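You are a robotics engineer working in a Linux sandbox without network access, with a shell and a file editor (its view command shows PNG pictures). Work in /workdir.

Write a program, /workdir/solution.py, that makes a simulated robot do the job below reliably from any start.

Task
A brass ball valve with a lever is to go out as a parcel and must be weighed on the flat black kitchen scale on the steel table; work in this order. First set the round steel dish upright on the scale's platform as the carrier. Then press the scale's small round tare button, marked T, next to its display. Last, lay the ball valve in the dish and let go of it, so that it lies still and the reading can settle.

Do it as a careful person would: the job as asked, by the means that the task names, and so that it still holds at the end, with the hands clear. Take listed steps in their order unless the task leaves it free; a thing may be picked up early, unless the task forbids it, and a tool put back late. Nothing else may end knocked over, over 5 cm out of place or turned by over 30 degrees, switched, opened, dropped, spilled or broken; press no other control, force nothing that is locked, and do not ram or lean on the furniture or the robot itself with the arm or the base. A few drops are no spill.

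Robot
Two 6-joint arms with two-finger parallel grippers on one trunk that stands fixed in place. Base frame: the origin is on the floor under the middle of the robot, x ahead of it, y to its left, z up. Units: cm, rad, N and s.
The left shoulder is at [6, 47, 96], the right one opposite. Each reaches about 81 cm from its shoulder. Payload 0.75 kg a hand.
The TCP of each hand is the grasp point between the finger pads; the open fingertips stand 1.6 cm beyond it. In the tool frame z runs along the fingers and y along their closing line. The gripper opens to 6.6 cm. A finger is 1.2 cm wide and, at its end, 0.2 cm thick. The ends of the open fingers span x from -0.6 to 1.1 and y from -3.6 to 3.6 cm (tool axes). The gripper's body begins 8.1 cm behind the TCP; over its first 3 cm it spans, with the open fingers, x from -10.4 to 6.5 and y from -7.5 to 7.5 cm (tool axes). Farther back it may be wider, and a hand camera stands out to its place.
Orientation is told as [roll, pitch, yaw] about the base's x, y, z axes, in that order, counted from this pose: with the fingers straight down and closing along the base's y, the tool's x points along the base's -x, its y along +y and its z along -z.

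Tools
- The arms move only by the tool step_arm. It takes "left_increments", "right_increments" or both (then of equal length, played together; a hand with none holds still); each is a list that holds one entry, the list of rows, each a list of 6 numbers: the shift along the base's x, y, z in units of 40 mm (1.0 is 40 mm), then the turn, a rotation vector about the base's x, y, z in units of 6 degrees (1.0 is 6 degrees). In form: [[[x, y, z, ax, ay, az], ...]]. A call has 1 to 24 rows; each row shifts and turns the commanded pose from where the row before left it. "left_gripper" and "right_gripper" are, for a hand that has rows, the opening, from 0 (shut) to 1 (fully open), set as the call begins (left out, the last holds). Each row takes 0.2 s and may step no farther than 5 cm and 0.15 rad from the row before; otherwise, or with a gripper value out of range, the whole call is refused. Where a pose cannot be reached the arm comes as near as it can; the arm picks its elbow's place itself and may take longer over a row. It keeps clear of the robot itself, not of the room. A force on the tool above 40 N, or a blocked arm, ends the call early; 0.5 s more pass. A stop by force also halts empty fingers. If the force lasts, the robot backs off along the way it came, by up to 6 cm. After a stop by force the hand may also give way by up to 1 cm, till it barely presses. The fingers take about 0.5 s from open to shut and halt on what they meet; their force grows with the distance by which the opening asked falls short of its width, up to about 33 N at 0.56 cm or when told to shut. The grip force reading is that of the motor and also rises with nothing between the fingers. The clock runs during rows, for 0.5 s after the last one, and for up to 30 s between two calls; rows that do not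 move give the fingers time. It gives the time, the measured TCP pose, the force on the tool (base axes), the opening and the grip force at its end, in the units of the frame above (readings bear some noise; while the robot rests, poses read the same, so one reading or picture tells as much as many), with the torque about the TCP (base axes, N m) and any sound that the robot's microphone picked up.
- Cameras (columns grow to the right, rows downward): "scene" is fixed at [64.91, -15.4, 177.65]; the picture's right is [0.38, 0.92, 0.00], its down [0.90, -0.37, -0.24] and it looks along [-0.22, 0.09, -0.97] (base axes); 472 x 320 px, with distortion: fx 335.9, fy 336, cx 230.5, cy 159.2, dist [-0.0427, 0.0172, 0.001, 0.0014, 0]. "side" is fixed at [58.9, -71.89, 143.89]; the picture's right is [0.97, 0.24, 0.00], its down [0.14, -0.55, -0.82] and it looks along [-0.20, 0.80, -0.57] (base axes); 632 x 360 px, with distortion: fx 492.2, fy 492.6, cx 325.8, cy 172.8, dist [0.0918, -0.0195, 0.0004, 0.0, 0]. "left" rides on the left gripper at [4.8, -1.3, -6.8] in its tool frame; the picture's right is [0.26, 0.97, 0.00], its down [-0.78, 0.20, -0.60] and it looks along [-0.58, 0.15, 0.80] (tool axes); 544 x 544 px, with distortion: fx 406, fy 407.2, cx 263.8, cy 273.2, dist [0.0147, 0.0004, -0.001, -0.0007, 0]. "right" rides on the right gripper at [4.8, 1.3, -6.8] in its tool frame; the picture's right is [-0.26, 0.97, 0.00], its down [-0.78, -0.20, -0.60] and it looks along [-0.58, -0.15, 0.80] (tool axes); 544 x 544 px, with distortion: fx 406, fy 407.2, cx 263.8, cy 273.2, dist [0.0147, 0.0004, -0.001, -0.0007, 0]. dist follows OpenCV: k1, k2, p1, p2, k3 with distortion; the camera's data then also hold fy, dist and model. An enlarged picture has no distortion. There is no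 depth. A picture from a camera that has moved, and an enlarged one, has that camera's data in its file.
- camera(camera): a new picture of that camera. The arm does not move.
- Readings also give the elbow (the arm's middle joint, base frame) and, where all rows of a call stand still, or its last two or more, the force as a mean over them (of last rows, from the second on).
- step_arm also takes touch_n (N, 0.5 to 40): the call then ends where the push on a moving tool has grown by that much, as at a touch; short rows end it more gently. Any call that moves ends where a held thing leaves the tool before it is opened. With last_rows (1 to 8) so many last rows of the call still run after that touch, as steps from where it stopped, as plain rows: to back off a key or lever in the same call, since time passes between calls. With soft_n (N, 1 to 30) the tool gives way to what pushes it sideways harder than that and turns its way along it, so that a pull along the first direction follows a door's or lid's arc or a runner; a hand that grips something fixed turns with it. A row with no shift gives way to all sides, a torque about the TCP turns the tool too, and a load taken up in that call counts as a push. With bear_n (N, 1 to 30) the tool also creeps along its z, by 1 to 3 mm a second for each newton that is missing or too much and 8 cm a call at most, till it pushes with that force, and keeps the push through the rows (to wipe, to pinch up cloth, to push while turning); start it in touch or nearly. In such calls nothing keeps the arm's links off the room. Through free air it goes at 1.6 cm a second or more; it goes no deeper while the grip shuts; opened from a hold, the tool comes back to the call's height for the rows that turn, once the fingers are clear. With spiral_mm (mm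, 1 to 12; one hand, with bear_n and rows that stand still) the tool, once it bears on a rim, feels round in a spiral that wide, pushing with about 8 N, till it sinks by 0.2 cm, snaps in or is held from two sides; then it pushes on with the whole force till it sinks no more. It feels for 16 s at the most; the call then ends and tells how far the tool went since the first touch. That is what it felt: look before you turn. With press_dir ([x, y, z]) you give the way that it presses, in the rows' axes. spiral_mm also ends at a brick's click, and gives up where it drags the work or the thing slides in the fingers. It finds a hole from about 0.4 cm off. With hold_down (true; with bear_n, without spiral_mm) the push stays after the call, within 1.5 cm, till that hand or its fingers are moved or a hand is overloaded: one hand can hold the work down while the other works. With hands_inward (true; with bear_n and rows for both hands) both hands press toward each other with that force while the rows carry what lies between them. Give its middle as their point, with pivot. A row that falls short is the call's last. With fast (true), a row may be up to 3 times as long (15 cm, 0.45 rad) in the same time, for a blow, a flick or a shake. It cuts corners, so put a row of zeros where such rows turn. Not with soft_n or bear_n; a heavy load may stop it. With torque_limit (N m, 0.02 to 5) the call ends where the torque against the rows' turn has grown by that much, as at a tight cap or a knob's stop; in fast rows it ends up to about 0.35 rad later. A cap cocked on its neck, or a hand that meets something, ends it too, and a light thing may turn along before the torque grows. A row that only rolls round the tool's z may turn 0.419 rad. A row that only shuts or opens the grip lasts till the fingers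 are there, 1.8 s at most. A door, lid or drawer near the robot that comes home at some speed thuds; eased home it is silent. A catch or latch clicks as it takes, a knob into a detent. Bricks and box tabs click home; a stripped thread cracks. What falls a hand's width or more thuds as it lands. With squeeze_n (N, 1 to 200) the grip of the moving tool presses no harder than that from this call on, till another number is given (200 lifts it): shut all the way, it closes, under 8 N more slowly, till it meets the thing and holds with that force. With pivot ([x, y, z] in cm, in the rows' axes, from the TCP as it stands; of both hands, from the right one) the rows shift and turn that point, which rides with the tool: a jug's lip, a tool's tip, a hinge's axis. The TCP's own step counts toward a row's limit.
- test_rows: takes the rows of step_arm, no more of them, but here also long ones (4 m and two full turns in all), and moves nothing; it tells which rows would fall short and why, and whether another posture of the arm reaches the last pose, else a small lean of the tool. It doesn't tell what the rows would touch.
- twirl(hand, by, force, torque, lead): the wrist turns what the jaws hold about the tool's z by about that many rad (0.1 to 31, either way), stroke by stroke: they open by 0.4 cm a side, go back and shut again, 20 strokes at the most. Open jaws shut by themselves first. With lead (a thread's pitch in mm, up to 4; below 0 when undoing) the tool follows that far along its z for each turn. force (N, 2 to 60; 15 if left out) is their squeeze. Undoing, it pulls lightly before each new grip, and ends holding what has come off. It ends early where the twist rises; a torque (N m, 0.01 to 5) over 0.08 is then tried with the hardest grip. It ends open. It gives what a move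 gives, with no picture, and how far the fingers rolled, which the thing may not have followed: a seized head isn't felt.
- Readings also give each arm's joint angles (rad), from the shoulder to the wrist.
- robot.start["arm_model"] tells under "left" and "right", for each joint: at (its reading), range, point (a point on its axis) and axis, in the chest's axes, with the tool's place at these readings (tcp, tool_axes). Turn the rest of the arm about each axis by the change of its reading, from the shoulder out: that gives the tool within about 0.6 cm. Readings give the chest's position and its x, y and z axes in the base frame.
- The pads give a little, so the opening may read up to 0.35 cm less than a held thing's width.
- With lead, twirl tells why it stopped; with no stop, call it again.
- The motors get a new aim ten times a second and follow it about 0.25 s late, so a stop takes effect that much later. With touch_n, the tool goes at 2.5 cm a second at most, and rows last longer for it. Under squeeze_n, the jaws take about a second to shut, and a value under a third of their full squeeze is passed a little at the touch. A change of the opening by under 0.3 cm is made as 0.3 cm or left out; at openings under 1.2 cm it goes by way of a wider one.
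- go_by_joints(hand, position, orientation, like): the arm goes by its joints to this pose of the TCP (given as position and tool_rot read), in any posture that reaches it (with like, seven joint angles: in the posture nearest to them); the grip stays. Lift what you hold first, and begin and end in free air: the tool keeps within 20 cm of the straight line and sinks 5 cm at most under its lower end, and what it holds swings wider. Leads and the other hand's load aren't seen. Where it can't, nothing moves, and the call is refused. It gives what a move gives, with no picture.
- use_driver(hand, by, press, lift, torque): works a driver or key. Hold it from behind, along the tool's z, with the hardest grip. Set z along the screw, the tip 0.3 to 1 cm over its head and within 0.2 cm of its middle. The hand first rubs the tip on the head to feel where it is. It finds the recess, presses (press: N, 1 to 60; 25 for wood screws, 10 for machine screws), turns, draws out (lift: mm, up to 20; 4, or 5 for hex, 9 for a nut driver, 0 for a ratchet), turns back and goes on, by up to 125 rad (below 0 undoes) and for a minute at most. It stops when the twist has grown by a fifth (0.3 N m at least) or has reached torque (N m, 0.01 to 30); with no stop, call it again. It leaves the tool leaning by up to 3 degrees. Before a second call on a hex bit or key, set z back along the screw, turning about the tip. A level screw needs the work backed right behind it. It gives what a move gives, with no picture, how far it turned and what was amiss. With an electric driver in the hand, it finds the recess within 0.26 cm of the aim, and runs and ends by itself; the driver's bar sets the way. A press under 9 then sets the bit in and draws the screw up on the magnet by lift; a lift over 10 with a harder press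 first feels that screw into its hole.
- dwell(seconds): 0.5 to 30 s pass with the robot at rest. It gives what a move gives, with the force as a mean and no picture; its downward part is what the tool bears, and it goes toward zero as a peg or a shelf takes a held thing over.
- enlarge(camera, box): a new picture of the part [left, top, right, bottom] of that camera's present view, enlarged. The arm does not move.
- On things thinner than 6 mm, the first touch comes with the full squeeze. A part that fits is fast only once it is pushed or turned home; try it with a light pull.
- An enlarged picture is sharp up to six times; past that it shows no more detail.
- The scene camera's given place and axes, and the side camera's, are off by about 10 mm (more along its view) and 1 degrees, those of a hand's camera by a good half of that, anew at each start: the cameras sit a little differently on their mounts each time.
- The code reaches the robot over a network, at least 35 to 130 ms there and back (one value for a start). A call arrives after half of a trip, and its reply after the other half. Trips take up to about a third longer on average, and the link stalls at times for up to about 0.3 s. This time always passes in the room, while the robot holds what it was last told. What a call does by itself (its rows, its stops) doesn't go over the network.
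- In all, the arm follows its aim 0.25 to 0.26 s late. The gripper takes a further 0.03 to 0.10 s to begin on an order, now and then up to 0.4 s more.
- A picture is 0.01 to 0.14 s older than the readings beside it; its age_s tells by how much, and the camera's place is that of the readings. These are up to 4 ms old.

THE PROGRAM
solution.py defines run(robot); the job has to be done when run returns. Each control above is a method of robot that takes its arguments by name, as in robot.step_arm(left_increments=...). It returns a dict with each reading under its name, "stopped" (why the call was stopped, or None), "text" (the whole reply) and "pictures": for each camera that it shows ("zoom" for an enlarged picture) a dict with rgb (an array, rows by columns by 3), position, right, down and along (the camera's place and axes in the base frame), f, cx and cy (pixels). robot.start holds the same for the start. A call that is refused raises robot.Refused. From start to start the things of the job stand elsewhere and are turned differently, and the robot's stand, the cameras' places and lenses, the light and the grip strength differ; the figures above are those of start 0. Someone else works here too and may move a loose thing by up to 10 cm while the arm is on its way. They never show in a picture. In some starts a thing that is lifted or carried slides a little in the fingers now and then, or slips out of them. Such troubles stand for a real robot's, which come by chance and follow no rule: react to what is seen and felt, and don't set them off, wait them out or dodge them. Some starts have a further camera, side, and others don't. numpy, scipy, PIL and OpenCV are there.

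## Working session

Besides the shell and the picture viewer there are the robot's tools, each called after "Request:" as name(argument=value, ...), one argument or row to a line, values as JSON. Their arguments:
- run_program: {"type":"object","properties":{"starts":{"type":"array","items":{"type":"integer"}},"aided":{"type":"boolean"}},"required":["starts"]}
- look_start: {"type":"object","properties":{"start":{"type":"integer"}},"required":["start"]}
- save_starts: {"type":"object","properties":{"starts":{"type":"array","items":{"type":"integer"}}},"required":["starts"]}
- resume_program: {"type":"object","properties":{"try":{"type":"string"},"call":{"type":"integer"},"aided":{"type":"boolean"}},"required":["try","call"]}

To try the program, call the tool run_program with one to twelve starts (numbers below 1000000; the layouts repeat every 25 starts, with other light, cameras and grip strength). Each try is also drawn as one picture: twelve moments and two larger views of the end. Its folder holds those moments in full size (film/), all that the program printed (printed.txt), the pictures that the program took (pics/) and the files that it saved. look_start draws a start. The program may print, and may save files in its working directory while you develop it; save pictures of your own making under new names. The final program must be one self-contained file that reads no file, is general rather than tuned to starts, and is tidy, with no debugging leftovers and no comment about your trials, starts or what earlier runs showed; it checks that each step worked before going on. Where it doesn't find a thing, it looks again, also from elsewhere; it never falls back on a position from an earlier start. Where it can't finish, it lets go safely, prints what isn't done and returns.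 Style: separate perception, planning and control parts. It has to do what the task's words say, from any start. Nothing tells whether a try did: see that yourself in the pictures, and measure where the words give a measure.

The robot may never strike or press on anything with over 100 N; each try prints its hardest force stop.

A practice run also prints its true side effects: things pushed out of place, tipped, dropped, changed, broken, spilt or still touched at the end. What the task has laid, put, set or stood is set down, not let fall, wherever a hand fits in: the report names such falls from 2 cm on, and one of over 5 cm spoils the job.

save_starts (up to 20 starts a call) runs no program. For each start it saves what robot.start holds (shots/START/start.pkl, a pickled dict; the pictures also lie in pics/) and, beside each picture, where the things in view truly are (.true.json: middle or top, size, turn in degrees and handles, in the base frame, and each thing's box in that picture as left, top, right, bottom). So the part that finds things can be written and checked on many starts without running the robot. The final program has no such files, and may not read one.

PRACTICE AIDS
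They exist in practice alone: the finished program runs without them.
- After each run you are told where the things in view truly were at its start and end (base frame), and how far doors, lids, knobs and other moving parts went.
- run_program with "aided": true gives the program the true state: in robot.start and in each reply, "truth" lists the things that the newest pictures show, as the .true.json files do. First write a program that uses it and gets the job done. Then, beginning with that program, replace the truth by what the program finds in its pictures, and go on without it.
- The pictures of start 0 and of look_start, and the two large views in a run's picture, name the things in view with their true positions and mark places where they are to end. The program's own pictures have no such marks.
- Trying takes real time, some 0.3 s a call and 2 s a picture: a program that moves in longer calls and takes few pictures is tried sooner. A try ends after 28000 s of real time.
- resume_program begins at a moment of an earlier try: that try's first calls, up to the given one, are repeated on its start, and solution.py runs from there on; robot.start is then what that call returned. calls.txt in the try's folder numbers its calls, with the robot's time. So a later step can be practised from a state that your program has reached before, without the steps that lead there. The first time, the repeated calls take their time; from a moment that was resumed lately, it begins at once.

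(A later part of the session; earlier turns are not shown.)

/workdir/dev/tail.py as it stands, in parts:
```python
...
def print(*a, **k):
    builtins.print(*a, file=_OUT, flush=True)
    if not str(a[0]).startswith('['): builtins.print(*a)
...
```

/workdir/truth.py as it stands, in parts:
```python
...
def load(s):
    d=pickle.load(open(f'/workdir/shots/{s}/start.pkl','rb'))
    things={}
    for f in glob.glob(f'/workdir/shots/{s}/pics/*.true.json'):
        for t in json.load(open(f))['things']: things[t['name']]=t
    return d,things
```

```bash
cd /workdir; sed -n 1,330p src/b_perception.py
```

```text
# ===================================================================================== Perception
# A model is fitted with eight numbers: a turn of the camera about its pivot (3), and the thing's
# shift (3), turn about the vertical and roll about its own x. Each has a spread that tells how
# far it may be off; a spread of nought holds it fixed.

def spreads(camera=0.0, level=0.0, height=0.0, yaw=0.0, roll=0.0):
    return np.array([camera, camera, camera, level, level, height, yaw, roll])


def displaced(pose, change):
    upright = turn("z", change[..., 6]) @ shift(*-origin(pose)) @ pose @ turn("x", change[..., 7])
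    upright[..., :3, 3] = origin(pose) + change[..., 3:6]
    return upright


@dataclass
class Sighting:
    pose: np.ndarray
    camera_turn: np.ndarray
    score: float


def best_of(fits, least=0.0):
    """The Sighting with the best score, if that is above the least; else None."""
    return max((fit for fit in fits if fit and fit.score > least), key=lambda fit: fit.score,
               default=None)


class View:
    """A picture without distortion, and where its camera is."""

    def __init__(self, picture):
        self.focal = np.array([picture["f"], picture.get("fy", picture["f"])], float)
        self.centre = np.array([picture["cx"], picture["cy"]], float)
        lens = np.array([[self.focal[0], 0, self.centre[0]],
                         [0, self.focal[1], self.centre[1]], [0, 0, 1]])
        self.size = picture["rgb"].shape[1::-1]
        distortion = np.array(picture.get("dist", np.zeros(5)), float)
        maps = cv2.initUndistortRectifyMap(lens, distortion, None, lens, self.size, cv2.CV_32FC1)
        self.rgb = cv2.remap(np.asarray(picture["rgb"], np.float32), *maps, cv2.INTER_LINEAR,
                             borderMode=cv2.BORDER_REPLICATE)
        self.clear = np.pad(np.ones((self.size[1] - 6, self.size[0] - 6), np.uint8), 3)
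        u, _, v = np.linalg.svd(np.array([picture[k] for k in ("right", "down", "along")]).T)
        self.pose = shift(*picture["position"])
        self.pose[:3, :3] = u @ v
        self.pivot = origin(self.pose).copy()
        grey = cv2.GaussianBlur(self.rgb.mean(2), (0, 0), 0.8)
        self.slope = np.stack(np.gradient(grey)[::-1], -1)

    def relative(self, pose, change):
        """The thing's pose in the camera's frame, with both changed."""
        return inverse(twisted(self.pose, change[..., :3], self.pivot)) @ displaced(pose, change)

    def pinhole(self, points):
        return self.centre + self.focal * points[..., :2] / np.maximum(points[..., 2:], 0.3)

    def pixels(self, points):
        return self.pinhole(apply(inverse(self.pose), points))

    def on_level(self, pixels, height):
        """Where the rays through these pixels meet a level plane."""
        flat = (np.asarray(pixels) - self.centre) / self.focal
        rays = np.concatenate([flat, np.ones_like(flat[..., :1])], -1) @ self.pose[:3, :3].T
        eye = origin(self.pose)
        return eye + rays * (height - eye[2]) / np.minimum(rays[..., 2:], -0.02)

    def pixels_per_cm(self, point):
        return self.focal[0] / max(apply(inverse(self.pose), point)[2], 3.0)

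    def lookup(self, image, pixels):
        """The image's values at the nearest pixels."""
        column = np.clip(pixels[..., 0] + 0.5, 0, self.size[0] - 1).astype(int)
        row = np.clip(pixels[..., 1] + 0.5, 0, self.size[1] - 1).astype(int)
        return image[row, column]

    def shows(self, points):
        return self.lookup(self.clear, self.pixels(points)) > 0

    def covered(self, points):
        """A copy in which what lies behind the hull of these points is left out of all fits."""
        view = copy.copy(self)
        view.clear = self.clear.copy()
        hull = cv2.convexHull(self.pixels(points).clip(-9e3, 9e3).astype(np.int32))
        cv2.fillConvexPoly(view.clear, hull, 0)
        cv2.polylines(view.clear, [hull], True, 0, 9)
        return view

    def tints(self):
        """Green over blue and red over green, as logarithms and without the colour cast."""
        log = np.log(cv2.GaussianBlur(self.rgb, (0, 0), 0.7) + 12)
        tints = np.stack([log[..., 1] - log[..., 2], log[..., 0] - log[..., 1]])
        neutral = (self.rgb.max(2) < 245) & (self.rgb.min(2) > 60) & (tints[0] < 0.4)
        if neutral.sum() > 100:
            tints -= np.median(tints[:, neutral], 1)[:, None, None]
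        return tints


def solve(residuals, change, spread, steps):
    """A Gauss-Newton step on a batched residual function, with the spreads as a prior."""
    free = np.flatnonzero(spread)
    probes = np.tile(change, (len(free) + 1, 1))
    probes[np.arange(1, len(probes)), free] += steps[free]
    values = residuals(probes)
    slopes = (values[1:] - values[0]) / steps[free, None]
    prior = spread[free] ** -2.0
    result = change.copy()
    result[free] -= np.linalg.solve(slopes @ slopes.T + np.diag(prior),
                                    slopes @ values[0] + prior * change[free])
    return result


class Outline:
    """Edges as points and tangents; a side of 1 is brighter on the right hand, 0 is unknown."""

    def __init__(self, *curves):
        self.points = np.concatenate([(c[1:] + c[:-1]) / 2 for c, _ in curves])
        tangents = np.concatenate([np.diff(c, axis=0) for c, _ in curves])
        self.tangents = tangents / np.linalg.norm(tangents, axis=1, keepdims=True)
        self.sides = np.concatenate([np.full(len(c) - 1, side) for c, side in curves])

    def project(self, view, relative, stride=1):
        """Pixels and unit normals of the points."""
        pixels = view.pinhole(apply(relative, self.points[::stride]))
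        along = view.pinhole(apply(relative, (self.points + 0.02 * self.tangents)[::stride]))
        along -= pixels
        along /= np.linalg.norm(along, axis=-1, keepdims=True) + 1e-9
        return pixels, along[..., ::-1] * (-1, 1)

    def edges(self, view, relative, span):
        """For each point the best edge within span pixels: where, its normal, seen, found."""
        pixels, normals = self.project(view, relative)
        offsets = np.arange(-span - 0.5, span + 0.6, 0.5)
        probes = (pixels[:, None] + offsets[:, None] * normals[:, None]).astype(np.float32)
        slope = cv2.remap(view.slope, probes[..., 0], probes[..., 1], cv2.INTER_LINEAR)
        across = (slope * normals[:, None]).sum(-1)
        strength = np.where(self.sides[:, None], across * self.sides[:, None], abs(across))
        strength *= abs(across) > 0.85 * np.linalg.norm(slope, axis=-1)
        before, middle, after = strength[:, :-2], strength[:, 1:-1], strength[:, 2:]
        peaks = middle * ((middle >= before) & (middle >= after) & (middle > 1.5))
        merit = np.sqrt(peaks) * np.exp(-0.5 * (offsets[1:-1] / span) ** 2)
        best = np.arange(len(pixels)), merit.argmax(1)
        bend = np.minimum(before[best] - 2 * middle[best] + after[best], -1e-6)
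        offset = offsets[1 + best[1]] + (0.25 * (before[best] - after[best]) / bend).clip(-.3, .3)
        seen = view.lookup(view.clear, pixels) > 0
        places = pixels + offset[:, None] * normals
        return places, normals, seen, seen & (merit[best] > 0)

    def refine(self, view, pose, change, spread, span, least=0.45):
        """Draw the outline onto the picture's edges; gives the change and how well it lies.

        The score suffers where less than the share least of the outline is in view.
        """
        while True:
            places, normals, seen, found = self.edges(view, view.relative(pose, change), span)
            if found.sum() < 12:
                return change, 0.0

            def misses(changes):
                pixels = view.pinhole(apply(view.relative(pose, changes), self.points[found]))
                return ((pixels - places[found]) * normals[found]).sum(-1)

            if span <= 1.5:
                close = np.exp(-0.5 * misses(change) ** 2).sum()
                return change, close / max(seen.sum(), least * len(seen))
            for _ in range(2):
                noise = np.hypot(0.3 * span, misses(change)) * np.sqrt(found.sum() / 40)
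                change = solve(lambda c: misses(c) / noise, change, spread, np.full(8, 1e-4))
            span = max(1.5, 0.72 * span)

    def promising(self, view, pose, changes, tolerance, count):
        """Those of the changes that best line the outline up with the picture's blurred edges."""
        slope = view.slope / np.sqrt((view.slope ** 2).sum(-1, keepdims=True) + 16)
        slope = slope * view.clear[..., None]
        x, y = slope[..., 0], slope[..., 1]
        field = cv2.GaussianBlur(np.dstack([x * x - y * y, 2 * x * y, x * x + y * y]),
                                 (0, 0), tolerance)
        field = field[..., :2] / (field[..., 2:] + 0.25 / tolerance)
        field = np.where(view.clear[..., None], field, 0)
        stride = max(1, len(self.points) // 56)
        merits, places = [], []
        for part in np.array_split(changes, len(changes) // 4000 + 1):
            pixels, normals = self.project(view, view.relative(pose, part), stride)
            x, y, here = normals[..., 0], normals[..., 1], view.lookup(field, pixels)
            seen = np.maximum(view.lookup(view.clear, pixels).mean(-1), 0.7)
            agreement = here[..., 0] * (x * x - y * y) + here[..., 1] * 2 * x * y
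            merits.append(agreement.mean(-1) / seen)
            places.append(pixels[:, ::12].astype(np.float32))
        merits, places = np.concatenate(merits), np.concatenate(places)
        chosen = []
        for index in np.argsort(-merits)[:600]:
            if all(abs(places[index] - places[other]).max() > tolerance for other in chosen):
                chosen.append(index)
                if len(chosen) == count:
                    break
        return changes[chosen]

    def fit(self, view, pose, spread, samples=12000, tolerance=0.8, least=0.45):
        """The best fit near a pose; tolerance (cm) is how closely the search has to hit it."""
        span = float(np.clip(tolerance * view.pixels_per_cm(origin(pose)), 2.5, 16))
        changes = spread * np.random.default_rng(0).uniform(-2, 2, (samples, 8))
        seeds = self.promising(view, pose, changes, 0.7 * span, 14)
        fits = [self.refine(view, pose, seed, spread, 1.5 * span, least)
                for seed in (np.zeros(8), *seeds)]
        change, score = max(fits, key=lambda fit: fit[1] - 0.004 * (
            (fit[0] / np.maximum(spread, 1e-6)) ** 2).sum())
        return Sighting(displaced(pose, change), change[:3], score)


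def circle(centre, radius, count):
    angle = np.linspace(0, 2 * np.pi, count + 1)
    return centre + radius * np.stack([np.cos(angle), np.sin(angle), 0 * angle], -1)


def line(first, second, count):
    return np.linspace(first, second, count + 1)


def rounded_box(centre, half, radius, step):
    """The sides and corners of a level box, counter-clockwise, as separate curves."""
    signs = np.array([(1, 1, 0), (-1, 1, 0), (-1, -1, 0), (1, -1, 0)])
    hubs = centre + signs * (half[0] - radius, half[1] - radius, 0)
    arcs = [circle(hub, radius, 20)[5 * i:5 * i + 6] for i, hub in enumerate(hubs)]
    ends = [(arcs[i - 1][-1], arcs[i][0]) for i in range(4)]
    sides = [line(a, b, int(np.linalg.norm(a - b) / step)) for a, b in ends]
    return sides + (arcs if radius else [])


def scale_outline(eye=None):
    """The scale's top; given the eye (scale frame), without edges that show their flank."""
    rim = rounded_box(np.zeros(3), SCALE_HALF, SCALE_CORNER, 0.45)
    if eye is not None:
        rim = [c for c in rim
               if np.cross(c[-1] - c[0], eye - c[0])[2] > -np.linalg.norm(c[-1] - c[0])]
    window = rounded_box(np.array(DISPLAY), DISPLAY_HALF, 0.0, 0.25)
    return Outline(*[(curve, 1) for curve in rim], *[(curve, -1) for curve in window])


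def dish_outline(eye):
    """The dish's rim, and as much of its floor's edge as the eye (dish frame) sees over the rim."""
    floor = circle((0, 0, DISH_FLOOR_HEIGHT), DISH_FLOOR, 90)
    over_rim = floor + (eye - floor) * DISH_DEPTH / (eye[2] - DISH_FLOOR_HEIGHT)
    seen = np.flatnonzero(np.linalg.norm(over_rim[:-1, :2], axis=1) < DISH_RIM - 0.3)
    return Outline((circle((0, 0, DISH_HEIGHT), DISH_RIM, 110), 0),
                   *[(floor[i:i + 2], 0) for i in seen])


def finger_outline(opening):
    """The edges of both fingers that the hand's camera sees against the room (tool frame)."""
    curves, inset = [], (0.15, 0, 0)
    for side, corners in zip((1, -1), finger_corners(opening, (0.0, 0.3, 2.6, 4.0))):
        curves += [(line(corners[1, 1, 1], corners[2, 1, 1], 23), side),
                   (line(corners[0, 0, 0] + inset, corners[0, 1, 0] - inset, 12), side),
                   (line(corners[3, 0, 0], corners[1, 0, 0], 25), side)]
    return Outline(*curves)


def rings(*sections, sides=12):
    """Points round the x axis, for sections given as place and radius."""
    return np.array([(x, radius * np.sin(angle), radius * np.cos(angle))
                     for x, radius in sections for angle in np.arange(sides) * 2 * np.pi / sides])


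def slab(outline, low, high):
    """A level plate with this half outline, mirrored in y."""
    return np.array([(x, side * y, z) for x, y in outline for side in (-1, 1) for z in (low, high)])


# The valve's convex parts (two nuts, body, stem, lever, grip), each with its tone in brass_tones.
VALVE_PARTS = (
    (rings((-VALVE_HALF, 1.38), (-4.1, 1.53), (-1.72, 1.53), sides=6), 1.0),
    (rings((1.72, 1.53), (4.1, 1.53), (VALVE_HALF, 1.38), sides=6), 1.0),
    (rings((-1.72, 1.15), (-0.6, VALVE_RADIUS), (0.6, VALVE_RADIUS), (1.72, 1.15)), 0.0),
    (rings((1.5, 0.75), (2.7, 0.75), (3.45, 0.5), sides=8)[:, ::-1], 0.0),
    (slab(((0.0, 0.7), (1.63, 0.7)), 2.7, 2.9), 0.0),
    (slab(((1.63, 0.81), (3.55, 0.81), (4.1, 0.57), (4.35, 0.2)), 2.95, 3.45), 1.6),
)


def ramp(values, low, high):
    return np.clip((values - low) / (high - low), 0, 1)


def brass_tones(view):
    """About 1 on brass, 1.6 on the lever's yellow grip and 0 elsewhere."""
    yellow, red = view.tints()
    yellow = yellow - 1.5 * np.maximum(red - 0.3, 0)
    return (ramp(yellow, 0.12, 0.28) + 0.6 * ramp(yellow, 0.44, 0.58)).astype(np.float32)


class ValvePatch:
    """The part of a picture round a guessed place, compared with renderings of the valve."""
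    SIZE, PIXELS_PER_CM = 256, 14.0

    def __init__(self, view, tones, place):
        self.view = view
        self.zoom = self.PIXELS_PER_CM / view.pixels_per_cm(place)
        self.corner = view.pixels(place) - self.SIZE / 2 / self.zoom
        warp = np.c_[self.zoom * np.eye(2), -self.zoom * self.corner]
        trust = view.clear * (1 - 0.7 * ramp(view.rgb.min(2), 200, 235) * (tones < 0.5))
        self.tones, self.trust = (
            cv2.pyrDown(cv2.warpAffine(image.astype(np.float32), warp, (self.SIZE, self.SIZE)))
            for image in (tones, trust))

    def render(self, relative):
        image = np.zeros((self.SIZE, self.SIZE), np.float32)
        parts = [(apply(relative, points), tone) for points, tone in VALVE_PARTS]
        for points, tone in sorted(parts, key=lambda part: -np.linalg.norm(part[0].mean(0))):
            pixels = ((self.view.pinhole(points) - self.corner) * self.zoom).clip(-2000, 2000)
            hull = cv2.convexHull((16 * pixels).astype(np.int32))
            cv2.fillConvexPoly(image, hull, tone, cv2.LINE_8, 4)
        return cv2.pyrDown(image)

    def likeness(self, pose, change, least):
        """How well the valve covers the patch; less, where under the share least of it shows."""
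        drawn = self.render(self.view.relative(pose, change))
        near = cv2.GaussianBlur(drawn, (0, 0), 9) > 0.01
        weight = self.trust * np.where(near, 1.0, 0.3)
        shown = (drawn * (self.trust > 0.1)).sum() / (drawn.sum() + 1e-6)
        overlap = 2 * (weight * drawn * self.tones).sum()
        total = (weight * (drawn ** 2 + self.tones ** 2)).sum() + 1e-6
        return min(1, shown / least) * overlap / total

    def slide(self, pose):
        """The pose moved over the table to where it best covers the patch, and its merit."""
        drawn = cv2.pyrDown(self.render(self.view.relative(pose, np.zeros(8))))[12:-12, 12:-12]
        tones, trust = (cv2.pyrDown(image) for image in (self.tones * self.trust, self.trust))
        merit = (2 * cv2.matchTemplate(tones, drawn, cv2.TM_CCORR)
                 - cv2.matchTemplate(trust, drawn ** 2, cv2.TM_CCORR))
```

```bash
cd /workdir; sed -n 330,620p src/b_perception.py
```

```text
                 - cv2.matchTemplate(trust, drawn ** 2, cv2.TM_CCORR))
        _, best, _, where = cv2.minMaxLoc(merit)
        pixel = self.view.pixels(origin(pose)) + (np.array(where) - 12) * 4 / self.zoom
        return best, shift(*(self.view.on_level(pixel, pose[2, 3]) - origin(pose))) @ pose

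    def refine(self, pose, spread, least=0.5):
        reach = self.view.focal[0] / self.view.pixels_per_cm(origin(pose))
        change = np.zeros(8)
        for blur in (3.0, 3.0, 2.0, 2.0, 1.4, 1.4, 1.0, 1.0, 1.0):
            def misses(changes):
                return np.array([cv2.GaussianBlur(self.trust * (self.render(relative) - self.tones),
                                                  (0, 0), blur).ravel()
                                 for relative in self.view.relative(pose, changes)]) * blur / 4

            steps = 0.07 * blur * np.array([*[1 / reach] * 3, 1, 1, 1, 0.3, 0.4])
            change = solve(misses, change, spread, steps)
        return Sighting(displaced(pose, change), change[:3], self.likeness(pose, change, least))


def fit_valve(view, tones, place, spread):
    """The best fit of the valve near a place, standing on its foot or lying on a side."""
    patch = ValvePatch(view, tones, place)
    fits = []
    for roll, count, doubt in ((0.0, 3, 0.0), (105 * DEG, 1, 0.03), (-105 * DEG, 1, 0.03)):
        poses = shift(*place) @ turn("z", np.arange(0, 360, 15) * DEG) @ turn("x", roll)
        seeds = sorted(map(patch.slide, poses), key=lambda seed: -seed[0])[:count]
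        free = spread + spreads(yaw=30 * DEG, roll=20 * DEG if roll else 0.0)
        for _, pose in seeds:
            fit = patch.refine(pose, free)
            fits.append(replace(fit, score=fit.score - doubt))
    return best_of(fits)


def brass_places(view, tones, height):
    """Places on a level where brass shows, each fit for the valve's middle; likeliest first."""
    count, _, stats, centres = cv2.connectedComponentsWithStats(
        ((tones > 0.6) & (view.clear > 0)).astype(np.uint8))
    places = view.on_level(centres[1:], height + 0.8)
    areas = np.array([stats[i + 1, cv2.CC_STAT_AREA] / view.pixels_per_cm(places[i]) ** 2
                      for i in range(count - 1)])
    groups = []
    free = (areas > 0.3) & (areas < 60) & (abs(places[:, 0] - 58) < 40) & (abs(places[:, 1]) < 65)
    while free.any() and len(groups) < 8:
        largest = np.flatnonzero(free)[areas[free].argmax()]
        apart = np.linalg.norm(centres[1:] - centres[1 + largest], axis=1)
        group = free & (apart < 8 * view.pixels_per_cm(places[largest]))
        middle = np.average(centres[1:][group], 0, np.sqrt(areas[group]))
        groups.append(view.on_level(middle, height + 0.8) - (0, 0, 0.8))
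        free &= ~group
    return groups


def find_valve(view, guess, spread, anywhere):
    """The valve near a guess, or anywhere at its height, or None.

    Other brass fittings resemble it, so a fit has to be better where nothing tells its place.
    It may be worse in a coarse picture, where the lever can lose its colour.
    """
    tones, coarse = brass_tones(view), view.pixels_per_cm(origin(guess)) < 6.5
    fits = [fit_valve(view, tones, place, spread + spreads(level=3.0))
            for place in brass_places(view, tones, guess[2, 3])
            if anywhere or distance(shift(*place), guess) < STRAY]
    return best_of(fits, 0.78 if anywhere else 0.55 if coarse else 0.7)


def fit_dish(view, guess, spread):
    """The best fit of the dish within twice the spread of a guess."""
    outline = dish_outline(apply(inverse(guess), origin(view.pose)))
    rough = outline.fit(view, guess, spread, samples=int(8000 + 150 * spread[3] ** 2))
    outline = dish_outline(apply(inverse(rough.pose), origin(view.pose)))
    start = np.r_[rough.camera_turn, origin(rough.pose) - origin(guess), 0, 0]
    change, score = outline.refine(view, guess, start, spread, 3.0)
    return Sighting(displaced(guess, change), change[:3], score)


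def find_dish(view, world, guess, spread, reach):
    """The dish close to a guess or else within twice the reach, however it rests there, or None."""
    level = shift(*origin(guess)[:2], world.table)
    farther = (fit_dish(view, rest, spread + spreads(level=reach)).pose
               for rest in (level, *world.dish_rests(guess)))
    for place in itertools.chain([guess], farther):
        fit = best_of((fit_dish(view, rest, spread + spreads(level=1.2))
                       for rest in world.dish_rests(place)), 0.55)
        if fit:
            return fit
    return None


def find_scale(view, guess, spread):
    """The scale within twice the spread of a guess, or None."""
    if spread[6] > 10 * DEG:
        rough = scale_outline().fit(view, guess, spread, int(20000 + 500 * spread[3] ** 2), 1.3)
        near = np.minimum(spread, spreads(np.inf, 1.0, np.inf, 3 * DEG))
        return best_of(find_scale(view, rough.pose @ turn("z", way), near) for way in (0, np.pi))
    fit = scale_outline(apply(inverse(guess), origin(view.pose))).fit(view, guess, spread)
    window = Outline(*[(c, -1) for c in rounded_box(np.array(DISPLAY), DISPLAY_HALF, 0.0, 0.25)])
    found = window.edges(view, view.relative(fit.pose, np.r_[fit.camera_turn, np.zeros(5)]), 2.0)[3]
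    return fit if fit.score > 0.55 and found.mean() > 0.5 else None


def redness(view):
    yellow, red = view.tints()
    return ramp(red - np.maximum(yellow, 0), 0.35, 0.7)


def bottle_likeness(view, red, poses):
    """For each pose, how well the bottle's flanks and foot part what is red from what isn't."""
    eye = apply(inverse(poses), origin(view.pose))
    borders = [(side, z, 0.97) for side in (-90, 90) for z in (0.8, 2.0, 3.2, 12.5, 14.0)]
    borders += [(side, 0.1, 0.9) for side in (-50, -25, 0, 25, 50)]
    side, z, width = np.array(borders).T
    angle = np.arctan2(eye[:, 1], eye[:, 0])[:, None] + side * DEG
    outward = np.stack([np.cos(angle), np.sin(angle), 0 * angle], -1)
    half = np.r_[BOTTLE_HALF, 0]
    edge = outward * half ** 2 * (width / np.linalg.norm(outward * half, axis=-1))[..., None]
    edge[..., 2] = z
    contrast, seen = 0.0, True
    for step, sign in ((-0.7, 0.5), (-0.3, 0.5), (0.3, -0.5), (0.8, -0.5)):
        pixels = view.pixels(apply(poses, edge + step * outward))
        contrast = contrast + sign * view.lookup(red, pixels)
        seen = seen & (view.lookup(view.clear, pixels) > 0)
    return (contrast * seen).sum(1) / np.maximum(seen.sum(1), 11)


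def find_bottle(views, table):
    """The pose of the red bottle that suits all the views best, or None."""
    reds = [redness(view) for view in views]
    x, y = grid(np.arange(30, 95, 0.4), np.arange(-65, 55, 0.4))
    feet = np.stack([x, y, np.full(len(x), table)], -1)
    near = [view.lookup(cv2.dilate(red, np.ones((9, 9))), view.pixels(feet + (0, 0, 1))) > 0.5
            for view, red in zip(views, reds)]
    feet = feet[np.any(near, 0)]
    if not len(feet):
        return None
    index, yaw = grid(np.arange(len(feet)), np.arange(0, 180, 20) * DEG)
    poses = shift(*feet[index].T) @ turn("z", yaw)
    scores = np.array([bottle_likeness(view, red, poses) for view, red in zip(views, reds)])
    best = scores.sum(0).argmax()
    return poses[best] if scores[:, best].max() > 0.4 else None


def read_display(view, scale):
    """Whether the display shows "0 g"; None where it is unclear or the dish juts over it."""
    down, right = grid(np.arange(1.05, -1.05, -0.025), np.arange(2.85, -2.85, -0.025))
    points = apply(scale, DISPLAY + np.stack([down, right, 0 * down], -1))
    if not view.shows(points).all():
        return None
    pixels = view.pixels(points).astype(np.float32).reshape(len(np.unique(down)), -1, 2)
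    grey = cv2.remap(view.rgb.mean(2), pixels[..., 0], pixels[..., 1], cv2.INTER_LINEAR)
    grey = cv2.GaussianBlur(grey, (0, 0), 1.2)
    depth = cv2.morphologyEx(grey, cv2.MORPH_BLACKHAT, np.ones((19, 19)))
    ink = (depth > max(0.5 * np.percentile(depth, 98), 8)).astype(np.uint8)
    _, labels, stats, _ = cv2.connectedComponentsWithStats(ink)
    glyphs = sorted((left, i) for i, (left, _, _, _, area) in enumerate(stats) if i and area > 90)
    if len(glyphs) < 2 or ink[0].sum() > 20:
        return None
    first = labels == glyphs[0][1]
    loops, links = cv2.findContours(first.astype(np.uint8), cv2.RETR_CCOMP, cv2.CHAIN_APPROX_NONE)
    holes = [cv2.boundingRect(loop)[3] for loop, link in zip(loops, links[0]) if link[3] >= 0]
    return len(glyphs) == 2 and max(holes, default=0) > 0.55 * first.any(1).sum()


def past(view, name, pose):
    """The view without what the dish, the valve or a hand hides."""
    if name == "dish":
        points = thing_balls("dish")[0] * (1.08, 1.08, 1.05)
    elif name == "valve":
        points = 1.15 * np.concatenate([part for part, _ in VALVE_PARTS])
    else:
        centres, radii, _ = hand_balls(FULL_OPENING)
        ways = np.r_[np.eye(3), -np.eye(3)]
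        points = np.concatenate([centres + np.outer(radii, way) for way in ways])
    return view.covered(apply(pose, points))


def outline_in(view, name, pose):
    eye = apply(inverse(pose), origin(view.pose))
    return dish_outline(eye) if name == "dish" else scale_outline(eye)


def can_follow(name, view, last):
    """Whether enough of a thing would show in a view to tell if it is still there."""
    if name == "valve":
        return True
    return view.shows(apply(last, outline_in(view, name, last).points)).mean() > 0.15


def follow(name, view, last):
    """A thing's pose close to its last one, or None if it isn't there."""
    if name == "valve":
        free = spreads(0.3 * DEG, 0.8, 0.4, 10 * DEG, 0.0 if is_upright(last) else 10 * DEG)
        fit = ValvePatch(view, brass_tones(view), origin(last)).refine(last, free, least=0.1)
        return fit.pose if fit.score > 0.76 and distance(fit.pose, last) < 1.8 else None
    free = spreads(0.3 * DEG, 0.7, 0.25, 1 * DEG * (name == "scale"))
    fit = outline_in(view, name, last).fit(view, last, free, 6000, 0.3, least=0.2)
    return fit.pose if fit.score > 0.5 else None


def sight(world, name, view, spread, target=None):
    """A thing in a view, or None: sought round a target, else its last place, else anywhere."""
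    last = getattr(world, name)
    anywhere = last is None and target is None
    guess = shift(53, 0, 0) if anywhere else last.copy() if target is None else shift(*target)
    wide = 20.0 if anywhere else STRAY / 2
    if name == "scale":
        if world.dish is not None:
            view = past(view, "dish", world.dish)
        guess[2, 3] = world.table + SCALE_HEIGHT
        fit = last is not None and find_scale(view, last, spread + spreads(level=1.2, yaw=1 * DEG))
        return fit or find_scale(view, guess, spreads(spread[0], wide, 0.8, 90 * DEG))
    if name == "dish":
        return find_dish(view, world, guess, spread, wide)
    for _ in range(2):
        guess[2, 3] = world.valve_height(guess)
        fit = find_valve(view, guess, spread, anywhere)
        if not fit or abs(world.valve_height(fit.pose) - guess[2, 3]) < 0.5:
            break
        guess = fit.pose.copy()
    return fit


class Eyes:
    """Takes pictures and keeps what has been learnt of the cameras' true places."""

    def __init__(self, robot):
        self.robot = robot
        self.fixed = {name: np.eye(4) for name in ("scene", "side")
                      if name in robot.start["pictures"]}
        self.latest = {}
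        self.mounts = {}

    def corrected(self, camera, picture):
        view = View(picture)
        view.pose = self.fixed[camera] @ view.pose
        view.pivot = origin(view.pose)
        return view

    def from_room(self, camera):
        picture = self.robot.camera(camera=camera)["pictures"][camera]
        self.latest[camera] = self.corrected(camera, picture)
        return self.latest[camera]

    def close_up(self, camera, point, radius):
        """An enlarged view of a fixed camera round a point, or None if it doesn't show it."""
        whole = self.latest[camera]
        if not whole.shows(point):
            return None
        size = np.array(whole.size)
        half = size * min(radius * whole.pixels_per_cm(point) / size[1], 0.5)
        centre = whole.pixels(point).clip(half, size - half)
        box = [int(value) for value in (*(centre - half), *(centre + half))]
        picture = self.robot.enlarge(camera=camera, box=box)["pictures"]["zoom"]
        return self.corrected(camera, picture)

    def register(self, camera, scale):
        """Correct a fixed camera's place, so that it sees the scale where a hand has seen it.

        A camera that can't make the scale out, as in glare, is not relied on any more.
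        """
        view = self.from_room(camera)
        fit = find_scale(view, scale, spreads(camera=0.7 * DEG, level=1.4, height=1.2))
        if fit:
            pose = shift(*(origin(scale) - origin(fit.pose))) @ twisted(view.pose, fit.camera_turn)
            self.fixed[camera] = pose @ inverse(view.pose) @ self.fixed[camera]
            view.pose, view.pivot = pose, origin(pose)
        else:
            del self.fixed[camera], self.latest[camera]

    def from_hand(self, arm):
        """A hand's view; the first one also finds how the camera sits, by the fingers in it."""
        view = View(self.robot.camera(camera=arm.hand)["pictures"][arm.hand])
        if arm.hand not in self.mounts:
            free = spreads(0.4 * DEG, 0.6, 0.6)
            fit = finger_outline(arm.width()).fit(view, arm.measured(), free, 6000, 0.3)
            if fit.score < 0.7:
                raise Setback(f"the {arm.hand} camera doesn't show its fingers clearly")
            self.mounts[arm.hand] = inverse(fit.pose) @ twisted(view.pose, fit.camera_turn)
        view.pose, view.pivot = arm.pose() @ self.mounts[arm.hand], origin(arm.pose())
        for finger in finger_corners(arm.width(), (0.0, 5.5)):
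            view = view.covered(apply(arm.pose(), finger.reshape(-1, 3)))
        return view

    def past_hand(self, camera, arm):
        """The view of a hand's own camera or of a fixed one, without what that hand hides."""
        if camera == arm.hand:
            return self.from_hand(arm)
        return past(self.from_room(camera), "hand", arm.pose())
```

```bash
cd /workdir; cat src/e_job.py; cat dev/t_mount.py
```

```text
# ======================================================================================== The job

class Scout:
    """Keeps the world up to date by looking."""

    def __init__(self, robot, body, world):
        self.eyes, self.body, self.arms, self.world = Eyes(robot), body, body.arms, world
        self.calibrated = False
        self.missed = {}

    def look(self, arm, target, reach, like=None):
        if arm.hand not in self.eyes.mounts:
            self.eyes.from_hand(arm)
        mount = self.eyes.mounts[arm.hand]
        self.body.travel(arm, plan_viewpoint(arm, self.world, mount, target, reach, like))
        arm.set_opening(FULL_OPENING)
        return self.eyes.from_hand(arm)

    def sight(self, name, view, by_hand, target=None):
        camera = (1.5 if self.calibrated else 3.5) * DEG * by_hand
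        height = 0.1 if self.calibrated and not by_hand else 0.5
        return sight(self.world, name, view, spreads(camera=camera, height=height), target)

    def note(self, name, view, by_hand, target=None):
        """Look for a thing in a view and keep its place; tells whether it was found."""
        fit = self.sight(name, view, by_hand, target)
        if fit:
            setattr(self.world, name, fit.pose)
        return bool(fit)

    def note_bottle(self, views):
        pose = find_bottle(views, self.world.table)
        if pose is not None:
            self.world.bottle = pose

    def survey(self, by_hand=False):
        """Find all three things from home: by the fixed cameras if they can, unless by_hand."""
        self.body.go_home()
        missing = ["scale", "dish", "valve"]
        for camera in self.eyes.fixed:
            if missing and not by_hand:
                view = self.eyes.from_room(camera)
                missing = [name for name in missing if not self.note(name, view, False)]
        for name in missing:
            self.search(name)
        if not self.calibrated:
            self.calibrate()

    def search(self, name):
        """Sweep the table with the hands' cameras for a thing, beginning at its last place."""
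        last = getattr(self.world, name)
        places = [] if last is None else [origin(last)]
        places += [np.array((x, y, self.world.table)) for y in (0, -22, 22) for x in (46, 66)]
        for place in places:
            view = self.look(self.body.nearest_arm(shift(*place)), place, 36.0)
            found = self.note(name, view, True, place)
            self.body.go_home()
            if found:
                return
        raise Setback(f"the {name} is nowhere to be seen")

    def calibrate(self):
        """Learn from the scale how each hand's camera and the fixed ones truly stand."""
        world, poses = self.world, {}
        self.note_bottle([self.eyes.from_hand(arm) for arm in self.arms.values()])
        for hand, arm in self.arms.items():
            for reach in (34.0, 44.0):
                view = past(self.look(arm, origin(world.scale), reach), "dish", world.dish)
                fit = find_scale(view, world.scale, spreads(4 * DEG, 1.6, 0.9, 0.6 * DEG))
                if fit:
                    break
            else:
                raise Setback(f"the {hand} camera doesn't find the scale")
            arm.skew = rotation_between(arm.measured(), twisted(arm.pose(), fit.camera_turn))
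            poses[hand] = fit.pose
            self.body.go_home()
        world.scale = poses[self.body.nearest_arm(world.scale).hand]
        world.table = world.scale[2, 3] - SCALE_HEIGHT
        for camera in list(self.eyes.fixed):
            self.eyes.register(camera, world.scale)
        world.dish = None
        self.calibrated = True
        self.survey()
        hand_views = [self.eyes.from_hand(arm) for arm in self.arms.values()]
        self.note_bottle([*self.eyes.latest.values(), *hand_views])

    def inspect(self, arm, name):
        """Measure a thing, and a bottle that stands near it, with the hand that is to handle it."""
        world = self.world
        if world.bottle is not None and distance(world.bottle, getattr(world, name)) < 20:
            self.note_bottle([self.look(arm, apply(world.bottle, (0, 0, 4.0)), 32.0)])
        for reach in {"dish": (27.0, 38.0), "valve": (21.0, 34.0)}[name]:
            if self.note(name, self.look(arm, origin(getattr(world, name)), reach), True):
                return
        raise Setback(f"the {name} is no longer where it was seen")

    def follow(self, name, arm, in_front=None):
        """Check that a thing near the hand is still in its place, and refine that; gives its shift.

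        in_front is the name and pose of a thing that hides a part of it. Where the hand sees too
        little, the fixed cameras do the check. A thing that was missed at a place before, and has
        been found there again since, is taken to be there.
        """
        last, missed = getattr(self.world, name), False
        for camera in (arm.hand, *self.eyes.fixed):
            view = self.eyes.past_hand(camera, arm)
            view = past(view, *in_front) if in_front else view
            if can_follow(name, view, last):
                pose = follow(name, view, last)
                if pose is not None and camera == arm.hand:
                    setattr(self.world, name, pose)
                    return shift(*(origin(pose) - origin(last))[:2], 0)
                missed = pose is None or distance(pose, last) > 1.3
                if not (missed and in_front):
                    break
        if missed and (name not in self.missed or distance(self.missed[name], last) > 2):
            self.missed[name] = last
            raise Setback(f"the {name} is not where it was seen")
        return np.eye(4)

    def display_is_zero(self, expected):
        """Read the display; None if it can't be read.

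        A hand's camera decides, unless a fixed one already sees what is expected.
        """
        middle = apply(self.world.scale, DISPLAY)
        for camera in self.eyes.latest:
            view = self.eyes.close_up(camera, middle, 9.0)
            fit = view and self.sight("scale", view, False)
            if fit and read_display(view, fit.pose) == expected:
                return expected
        view = self.look(self.arms[plan_press(self.arms, self.world)[0]], middle, 20.0)
        fit = self.sight("scale", view, True)
        self.body.go_home()
        if fit:
            view.pose = twisted(view.pose, fit.camera_turn, view.pivot)
        return fit and read_display(view, fit.pose)


class Job:
    """The steps. Each round looks how things stand and does what is next, or does it again."""
    MOST_ROUNDS, MOST_SETBACKS = 36, 16

    def __init__(self, robot):
        self.robot, self.world = robot, World()
        self.body = Body(robot, self.world)
        self.arms = self.body.arms
        self.scout = Scout(robot, self.body, self.world)
        self.placed = self.tared = self.laid = False
        self.clicks = 0  # how often the button had clicked when the scale was tared
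        self.lowered = set()  # the things that were set down at their goal, not let fall there
        self.load = None  # while a thing is held: the arm, the grip and where it may be set down

    def run(self):
        setbacks = 0
        for _ in range(self.MOST_ROUNDS):
            try:
                self.let_go()
                if self.step():
                    print("Done: the valve lies in the dish on the tared scale.")
                    return
            except (Setback, self.robot.Refused) as setback:
                print("Setback:", setback)
                setbacks += 1
                if setbacks == self.MOST_SETBACKS:
                    break
        with contextlib.suppress(Setback, self.robot.Refused):
            self.let_go()
            self.body.go_home()
        steps = {"setting the dish on the scale": self.placed, "taring the scale": self.tared,
                 "laying the valve in the dish": self.laid}
        print("Not done:", ", ".join(step for step, done in steps.items() if not done))

    def at_goal(self):
        """The things that were set down at their goal and are seen to be there."""
        seen = {"dish": self.world.dish_is_placed(2.2 if self.tared else 1.6),
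                "valve": self.world.valve_is_in_dish()}
        return {name for name in self.lowered if seen[name]}

    def step(self):
        """Look how things stand and do the next thing; tells whether all is done."""
        self.scout.survey()
        if self.at_goal() != self.lowered:
            self.scout.survey(by_hand=True)
        self.world.prove_top()
        self.placed = "dish" in self.at_goal()
        self.tared &= self.placed and self.body.clicks() == self.clicks
        if not self.tared and self.world.valve_is_in_the_way():
            self.handle("valve", aside=True)
        elif not self.placed:
            self.handle("dish")
        elif not self.tared:
            self.tare()
        elif "valve" not in self.at_goal():
            self.handle("valve")
        else:
            self.robot.dwell(seconds=2.0)
            self.tared = self.laid = not self.scout.display_is_zero(expected=False)
        return self.laid

    def tare(self):
        world = self.world
        hand, tool = plan_press(self.arms, world)
        arm = self.arms[hand]
        view = self.scout.look(arm, apply(world.scale, np.add(DISPLAY, BUTTON) / 2), 20.0, tool)
        if not self.scout.note("scale", view, True):
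            raise Setback("the scale is no longer where it was seen")
        tool = plan_press({hand: arm}, world)[1]
        arm.set_opening(0.0)
        self.body.travel(arm, shift(0, 0, 4.0) @ tool)
        tool = self.scout.follow("scale", arm, ("dish", world.dish)) @ tool
        arm.move([shift(0, 0, 1.2) @ tool], 0.7, tolerance=0.3)
        earlier = self.body.clicks()
        arm.feel_down(shift(0, 0, -1.0) @ tool, 0.8)
        arm.move([shift(0, 0, 4.0) @ tool], 1.0)
        self.body.go_home()
        self.clicks, zero = self.body.clicks(), self.scout.display_is_zero(expected=True)
        self.tared = self.clicks > earlier if zero is None else zero
        if not self.tared:
            raise Setback("the scale did not take the tare")

    def handle(self, name, aside=False):
        """Bring the dish or the valve a step nearer to its goal, or put it aside."""
        plan = plan_handling(self.arms, self.world, name, aside)
        arm = self.arms[plan.hand] if plan else self.body.nearest_arm(getattr(self.world, name))
        self.scout.inspect(arm, name)
        plan = plan_handling(self.arms, self.world, name, aside, arm.hand)
        if not plan:
            raise Setback(f"no hand can take the {name} where it is")
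        if plan.hand != arm.hand:
            self.body.go_home()
            arm = self.arms[plan.hand]
        if isinstance(plan, Spin):
            self.spin(arm, plan.path)
        else:
            self.take(arm, plan.grip)
            self.put(arm, plan.grip, plan.place, plan.final)

    def approach(self, arm, name, tool, opening):
        """Bring the hand to a pose given in a thing's level frame, watching the thing meanwhile."""
        arm.set_opening(opening)
        self.body.travel(arm, backed_off(self.world.frame(name) @ tool))
        for share, tolerance in ((0.45, np.inf), (0.0, 0.45)):
            self.scout.follow(name, arm)
            goal = self.world.frame(name) @ tool
            arm.move([blend(goal, backed_off(goal), share)], 0.8, tolerance)

    def spin(self, arm, path):
        self.approach(arm, "valve", path[0], 0.0)
        tools = self.world.frame("valve") @ path
        arm.move(tools[1:], 0.45)
        arm.move([shift(0, 0, 0.5) @ tools[-1] @ shift(0, 0, -2.0), backed_off(tools[-1])], 1.0)

    def take(self, arm, grip):
        self.approach(arm, grip.name, grip.take, grip.opening)
        tool = self.world.frame(grip.name) @ grip.lift
        self.load = arm, grip, tool
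        self.lowered.discard(grip.name)
        arm.set_opening(0.0)
        width = arm.width()
        if not grip.width[0] < width < grip.width[1]:
            raise Setback(f"the fingers did not shut on the {grip.name} as they should")
        arm.loaded = True
        arm.move([grip.raised(tool)], 0.7, tolerance=0.7)
        if not arm.holds_something() or abs(arm.width() - width) > 0.35:
            raise Setback(f"the {grip.name} slipped as it was lifted")

    def put(self, arm, grip, place, final):
        name, world = grip.name, self.world
        self.body.travel(arm, grip.raised(place @ grip.hold, final), grip, tolerance=0.7)
        if not arm.holds_something():
            raise Setback(f"the {name} slipped out of the fingers")
        if final:
            held = name, world.carried_to(name, arm.pose() @ inverse(grip.hold))
            place = self.scout.follow("scale" if name == "dish" else "dish", arm, held) @ place
        self.load = arm, grip, place @ grip.hold
        self.let_go()
        if final:
            self.lowered.add(name)

    def let_go(self):
        """Set down what a hand holds, and bring hands that are among the things up out of them."""
        if self.load:
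            arm, grip, tool = self.load
            opening = grip.release if arm.loaded else grip.opening
            if arm.loaded:
                if arm.holds_something():
                    self.set_down(arm, grip, tool)
                self.world.leave_under(grip.name, arm.pose() @ inverse(grip.hold))
            arm.ease()
            arm.set_opening(opening)
            self.load = None
            arm.move([backed_off(arm.pose())], 1.0)
        for arm in self.arms.values():
            if arm.pose()[2, 3] < self.world.table + 4.5:
                arm.move([backed_off(arm.pose())], 1.0)

    def set_down(self, arm, grip, tool):
        """Lower a held thing till it rests: at the given pose if it can, else where it is."""
        if distance(arm.pose(), tool) > 2.0:
            try:
                self.body.travel(arm, grip.raised(tool), grip)
            except Setback:
                tool = shift(0, 0, tool[2, 3] - arm.pose()[2, 3]) @ arm.pose()
        arm.feel_down(shift(0, 0, -1.5) @ tool, 0.6)


def run(robot):
    Job(robot).run()
import os; os.environ['OMP_NUM_THREADS']=os.environ['OPENBLAS_NUM_THREADS']='1'
exec(open('/workdir/dev/lib.py').read())
from multiprocessing import Pool
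def case(s):
    d,T=load(s); out=[]
    for h in HANDS:
        v=View(d['pictures'][h]); o=finger_outline(d[h+'_gripper_width']); P=rpose(d,h); row=[]
        for sp,n in ((spreads(.4*DEG,.6,.6),6000),(spreads(.6*DEG,1.,1.),30000),(spreads(.8*DEG,1.5,1.5),80000)):
            t=time.process_time(); f=o.fit(v,P,sp,n,.3)
            M=inverse(f.pose)@twisted(v.pose,f.camera_turn); M0=inverse(P)@v.pose
            row.append((f.score,*(origin(M)-origin(M0)),angle_between(M,M0)/DEG,time.process_time()-t))
        out.append((s,h,np.array(row)))
    return out
if __name__=='__main__':
    with Pool(2) as P: R=sum(P.map(case,sorted(map(int,os.listdir('/workdir/shots')))),[])
    pickle.dump(R,open('/workdir/v/mount.pkl','wb'))
    A=np.array([r[2] for r in R]); best=A[np.arange(len(A)),A[:,:,0].argmax(1)]
    print('n',len(A),'time',A[:,:,5].mean(0),'best score pct',np.percentile(best[:,0],[0,1,5,50]))
    print('std',best[:,1:4].std(0),'mean',best[:,1:4].mean(0),'max',abs(best[:,1:5]).max(0),'norm pct',np.percentile(np.linalg.norm(best[:,1:4],axis=1),[50,90,97,99,100]))
    for (s,h,a),b in zip(R,best):
        if a[:,0].min()<.8 or np.ptp(a[:,1:4],axis=0).max()>.25 or np.linalg.norm(b[1:4])>1.4: print(s,h,a[:,0],'best',b[1:5],'spread %.2f'%np.ptp(a[:,1:4],axis=0).max())
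```

```bash
cd /workdir; cat src/d_control.py
```

```text
# ======================================================================================== Control

class Arm(Linkage):
    """Moves one hand. Each joint is aimed past its goal by what it gives to weight and friction."""
    SLACK = np.array([0.002, 0.0, 0.007, 0.002, 0.004, 0.002])
    SAG, LOAD_SAG, SHOULDER_SLACK = 5.9e-4, 2.0e-4, 4.2e-4  # for each cm that the wrist is out

    def __init__(self, robot, hand):
        side = 1 if hand == "left" else -1
        super().__init__(np.add(robot.start["chest position"], (6.0, 47.0 * side, 0.0)))
        self.robot, self.hand = robot, hand
        self.home = shift(29.0, 33.0 * side, 110.0) @ leaning(0.0, 0.0)
        self.state = robot.start
        self.opening = FULL_OPENING
        self.loaded = False
        self.stalls = self.clicks = 0
        self.rebase()

    def measured(self):
        pose = shift(*self.state[f"{self.hand}_position"])
        pose[:3, :3] = Rotation.from_euler("xyz", self.state[f"{self.hand}_tool_rot"]).as_matrix()
        return pose @ turn("y", np.pi)

    def pose(self):
        return twisted(self.measured(), self.skew)

    def width(self):
        return self.state[f"{self.hand}_gripper_width"]

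    def holds_something(self):
        return self.opening == 0.0 and self.width() > 0.1

    def overshot(self, joints):
        """The pose to aim at so that the joints come to rest at these angles."""
        out = self.UPPER_ARM * np.cos(joints[1]) + self.FOREARM * np.cos(joints[1] - joints[2])
        give = self.SLACK * self.way
        give[1] = out * (self.SAG + self.LOAD_SAG * self.loaded + self.SHOULDER_SLACK * self.way[1])
        return self.reading(joints + give)

    def rebase(self):
        """Take the commanded pose to lie where the tool is, as it does after a stop."""
        self.aim, self.way = self.measured(), np.zeros(6)
        neutral = self.overshot(self.joints(self.aim))
        self.offset = origin(self.aim) - origin(neutral)
        self.tilt = inverse(shift(*self.offset) @ neutral) @ self.aim

    def aims_for(self, tools, since):
        """The commands that make the tool pass these poses, coming from the pose since."""
        last, aims = self.joints(self.as_read(since)), []
        for joints in self.joints(self.as_read(tools)):
            moving = abs(joints - last) > 0.0015
            self.way = np.where(moving, np.sign(joints - last), self.way)
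            last = np.where(moving, joints, last)
            aims.append(shift(*self.offset) @ self.overshot(joints) @ self.tilt)
        return aims

    def send(self, aims, **options):
        """Command the tool through these poses, a row for each; tells whether it got through.

        With the arm stretched, the joints' friction alone may read as an overload and stall it.
        A few such stalls leave the caller to go on; any other stop is a setback.
        """
        rows = []
        for aim in aims:
            step, twist = origin(aim) - origin(self.aim), rotation_between(self.aim, aim)
            count = 1 + int(max(np.linalg.norm(step) / 4.5, np.linalg.norm(twist) / 0.14))
            rows += [(np.r_[step / 4.0, twist / (6 * DEG)] / count).tolist()] * count
            self.aim = aim
        for first in range(0, len(rows), 24):
            options[f"{self.hand}_increments"] = [rows[first:first + 24]]
            self.state = self.robot.step_arm(**options)
            self.clicks += "click" in str(self.state.get("heard"))
            stop = self.state["stopped"]
            if stop or "out of reach" in self.state["text"]:
                self.rebase()
                self.stalls += 1
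                if stop and "force" in stop and self.stretch(self.aim) > 53 and self.stalls <= 6:
                    return False
                self.stalls = 0
                raise Setback(f"the {self.hand} arm was held up: {stop or 'out of reach'}")
        self.stalls = 0
        return True

    def glide(self, knots, pace):
        """Command a smooth way through the poses, at about pace cm a row."""
        ends = np.stack([self.pose(), *knots])
        shifts = np.linalg.norm(np.diff(origin(ends), axis=0), axis=1)
        turns = angle_between(ends[:-1], ends[1:])
        legs = np.maximum(shifts / pace, turns / min(0.1, 0.06 * pace)) + 1e-6
        marks = np.r_[0, np.cumsum(legs)]
        even = np.linspace(0, 1, int(1.25 * marks[-1]) + 2)[1:]
        along = marks[-1] * (even - 0.4 * np.sin(2 * np.pi * even) / (2 * np.pi))
        leg = np.searchsorted(marks, along).clip(1, len(legs)) - 1
        tools = blend(ends[leg], ends[leg + 1], (along - marks[leg]) / legs[leg])
        while not self.send(self.aims_for(np.concatenate([tools, tools[-1:]]), self.pose())):
            tools = tools[np.linalg.norm(origin(tools) - origin(self.pose()), axis=1).argmin():]

    def move(self, knots, pace, tolerance=np.inf):
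        """Go through the poses and learn from the miss; try twice more to get within tolerance."""
        goal = knots[-1]
        for attempt in range(3):
            self.glide([goal] if attempt else knots, pace)
            miss = origin(goal) - origin(self.pose())
            if np.linalg.norm(miss) > (1.6 if attempt == 2 else 3.5):
                raise Setback(f"the {self.hand} hand did not get to its goal")
            self.offset += 0.7 * miss
            askew = inverse(shift(*miss) @ self.pose()) @ goal
            self.tilt = self.tilt @ blend(np.eye(4), askew, 0.7)
            if np.linalg.norm(miss) < tolerance:
                return

    def feel_down(self, lowest, press):
        """Sink toward a pose, till the tool meets something and stays press cm behind its aim."""
        last = self.pose()
        for above in np.arange(last[2, 3] - lowest[2, 3] - 0.4, -press - 0.4, -0.4):
            goal = shift(0, 0, above) @ lowest
            self.send(self.aims_for(blend(last, goal, (0.5, 1.0)), last))
            last, miss = goal, origin(goal) - origin(self.pose())
            if -miss[2] > press:
                return
            if -miss[2] < 0.3:
                self.offset[:2] += 0.4 * miss[:2]

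    def ease(self):
        """Stop pressing and bearing, without moving."""
        self.way, self.loaded = np.zeros(6), False
        self.send(self.aims_for(self.pose()[None], self.pose()))

    def set_opening(self, opening):
        if opening != self.opening or (opening and abs(self.width() - opening) > 0.5):
            self.opening = opening
            while not self.send([self.aim] * 4, **{f"{self.hand}_gripper": opening / FULL_OPENING}):
                continue


class Body:
    """Both arms, moved along planned routes through the world as it is believed to be."""

    def __init__(self, robot, world):
        self.arms = {hand: Arm(robot, hand) for hand in HANDS}
        self.world = world

    def clicks(self):
        return sum(arm.clicks for arm in self.arms.values())

    def nearest_arm(self, pose):
        return min(self.arms.values(), key=lambda arm: distance(pose, shift(*arm.shoulder)))

    def travel(self, arm, goal, load=None, tolerance=np.inf):
        if load:
            others = self.world.without(load.name)
            route = plan_route(arm, others, arm.pose(), goal, arm.width(), load)
        else:
            route = plan_route(arm, self.world, arm.pose(), goal, arm.opening)
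        arm.move(route, 1.6 if load else 3.0, tolerance)

    def go_home(self):
        for arm in self.arms.values():
            if np.linalg.norm(origin(arm.pose()) - origin(arm.home)) > 3:
                self.travel(arm, arm.home)
            arm.set_opening(FULL_OPENING)
```

```bash
cd /workdir; python - <<'E'
import pickle,numpy as np
np.set_printoptions(precision=2,suppress=True,linewidth=160)
R=pickle.load(open('v/mount.pkl','rb'))
A=np.array([r[2] for r in R])
print(len(A)); print('min scores per search',A[:,:,0].min(0), 'pct1', np.percentile(A[:,:,0],[1,5,50],axis=0))
for (s,h,a) in R:
    if a[:,0].min()<.9 or np.ptp(a[:,1:4],axis=0).max()>.2: print(s,h); print(a)
E
```

```text
240
min scores per search [0.41 0.92 0.81] pct1 [[0.93 0.94 0.94]
 [0.96 0.96 0.96]
 [0.99 0.99 0.99]]
646 left
[[ 0.8   0.38  0.02 -0.65  1.11  0.23]
 [ 0.92  0.53 -0.45 -1.26  0.64  0.43]
 [ 0.81  0.37  0.03 -0.67  1.19  0.94]]
679 right
[[ 0.41 -0.02 -0.25 -0.24  0.44  0.21]
 [ 0.98 -1.28  0.3   2.06  0.47  0.44]
 [ 0.98 -1.28  0.3   2.06  0.47  0.96]]
```

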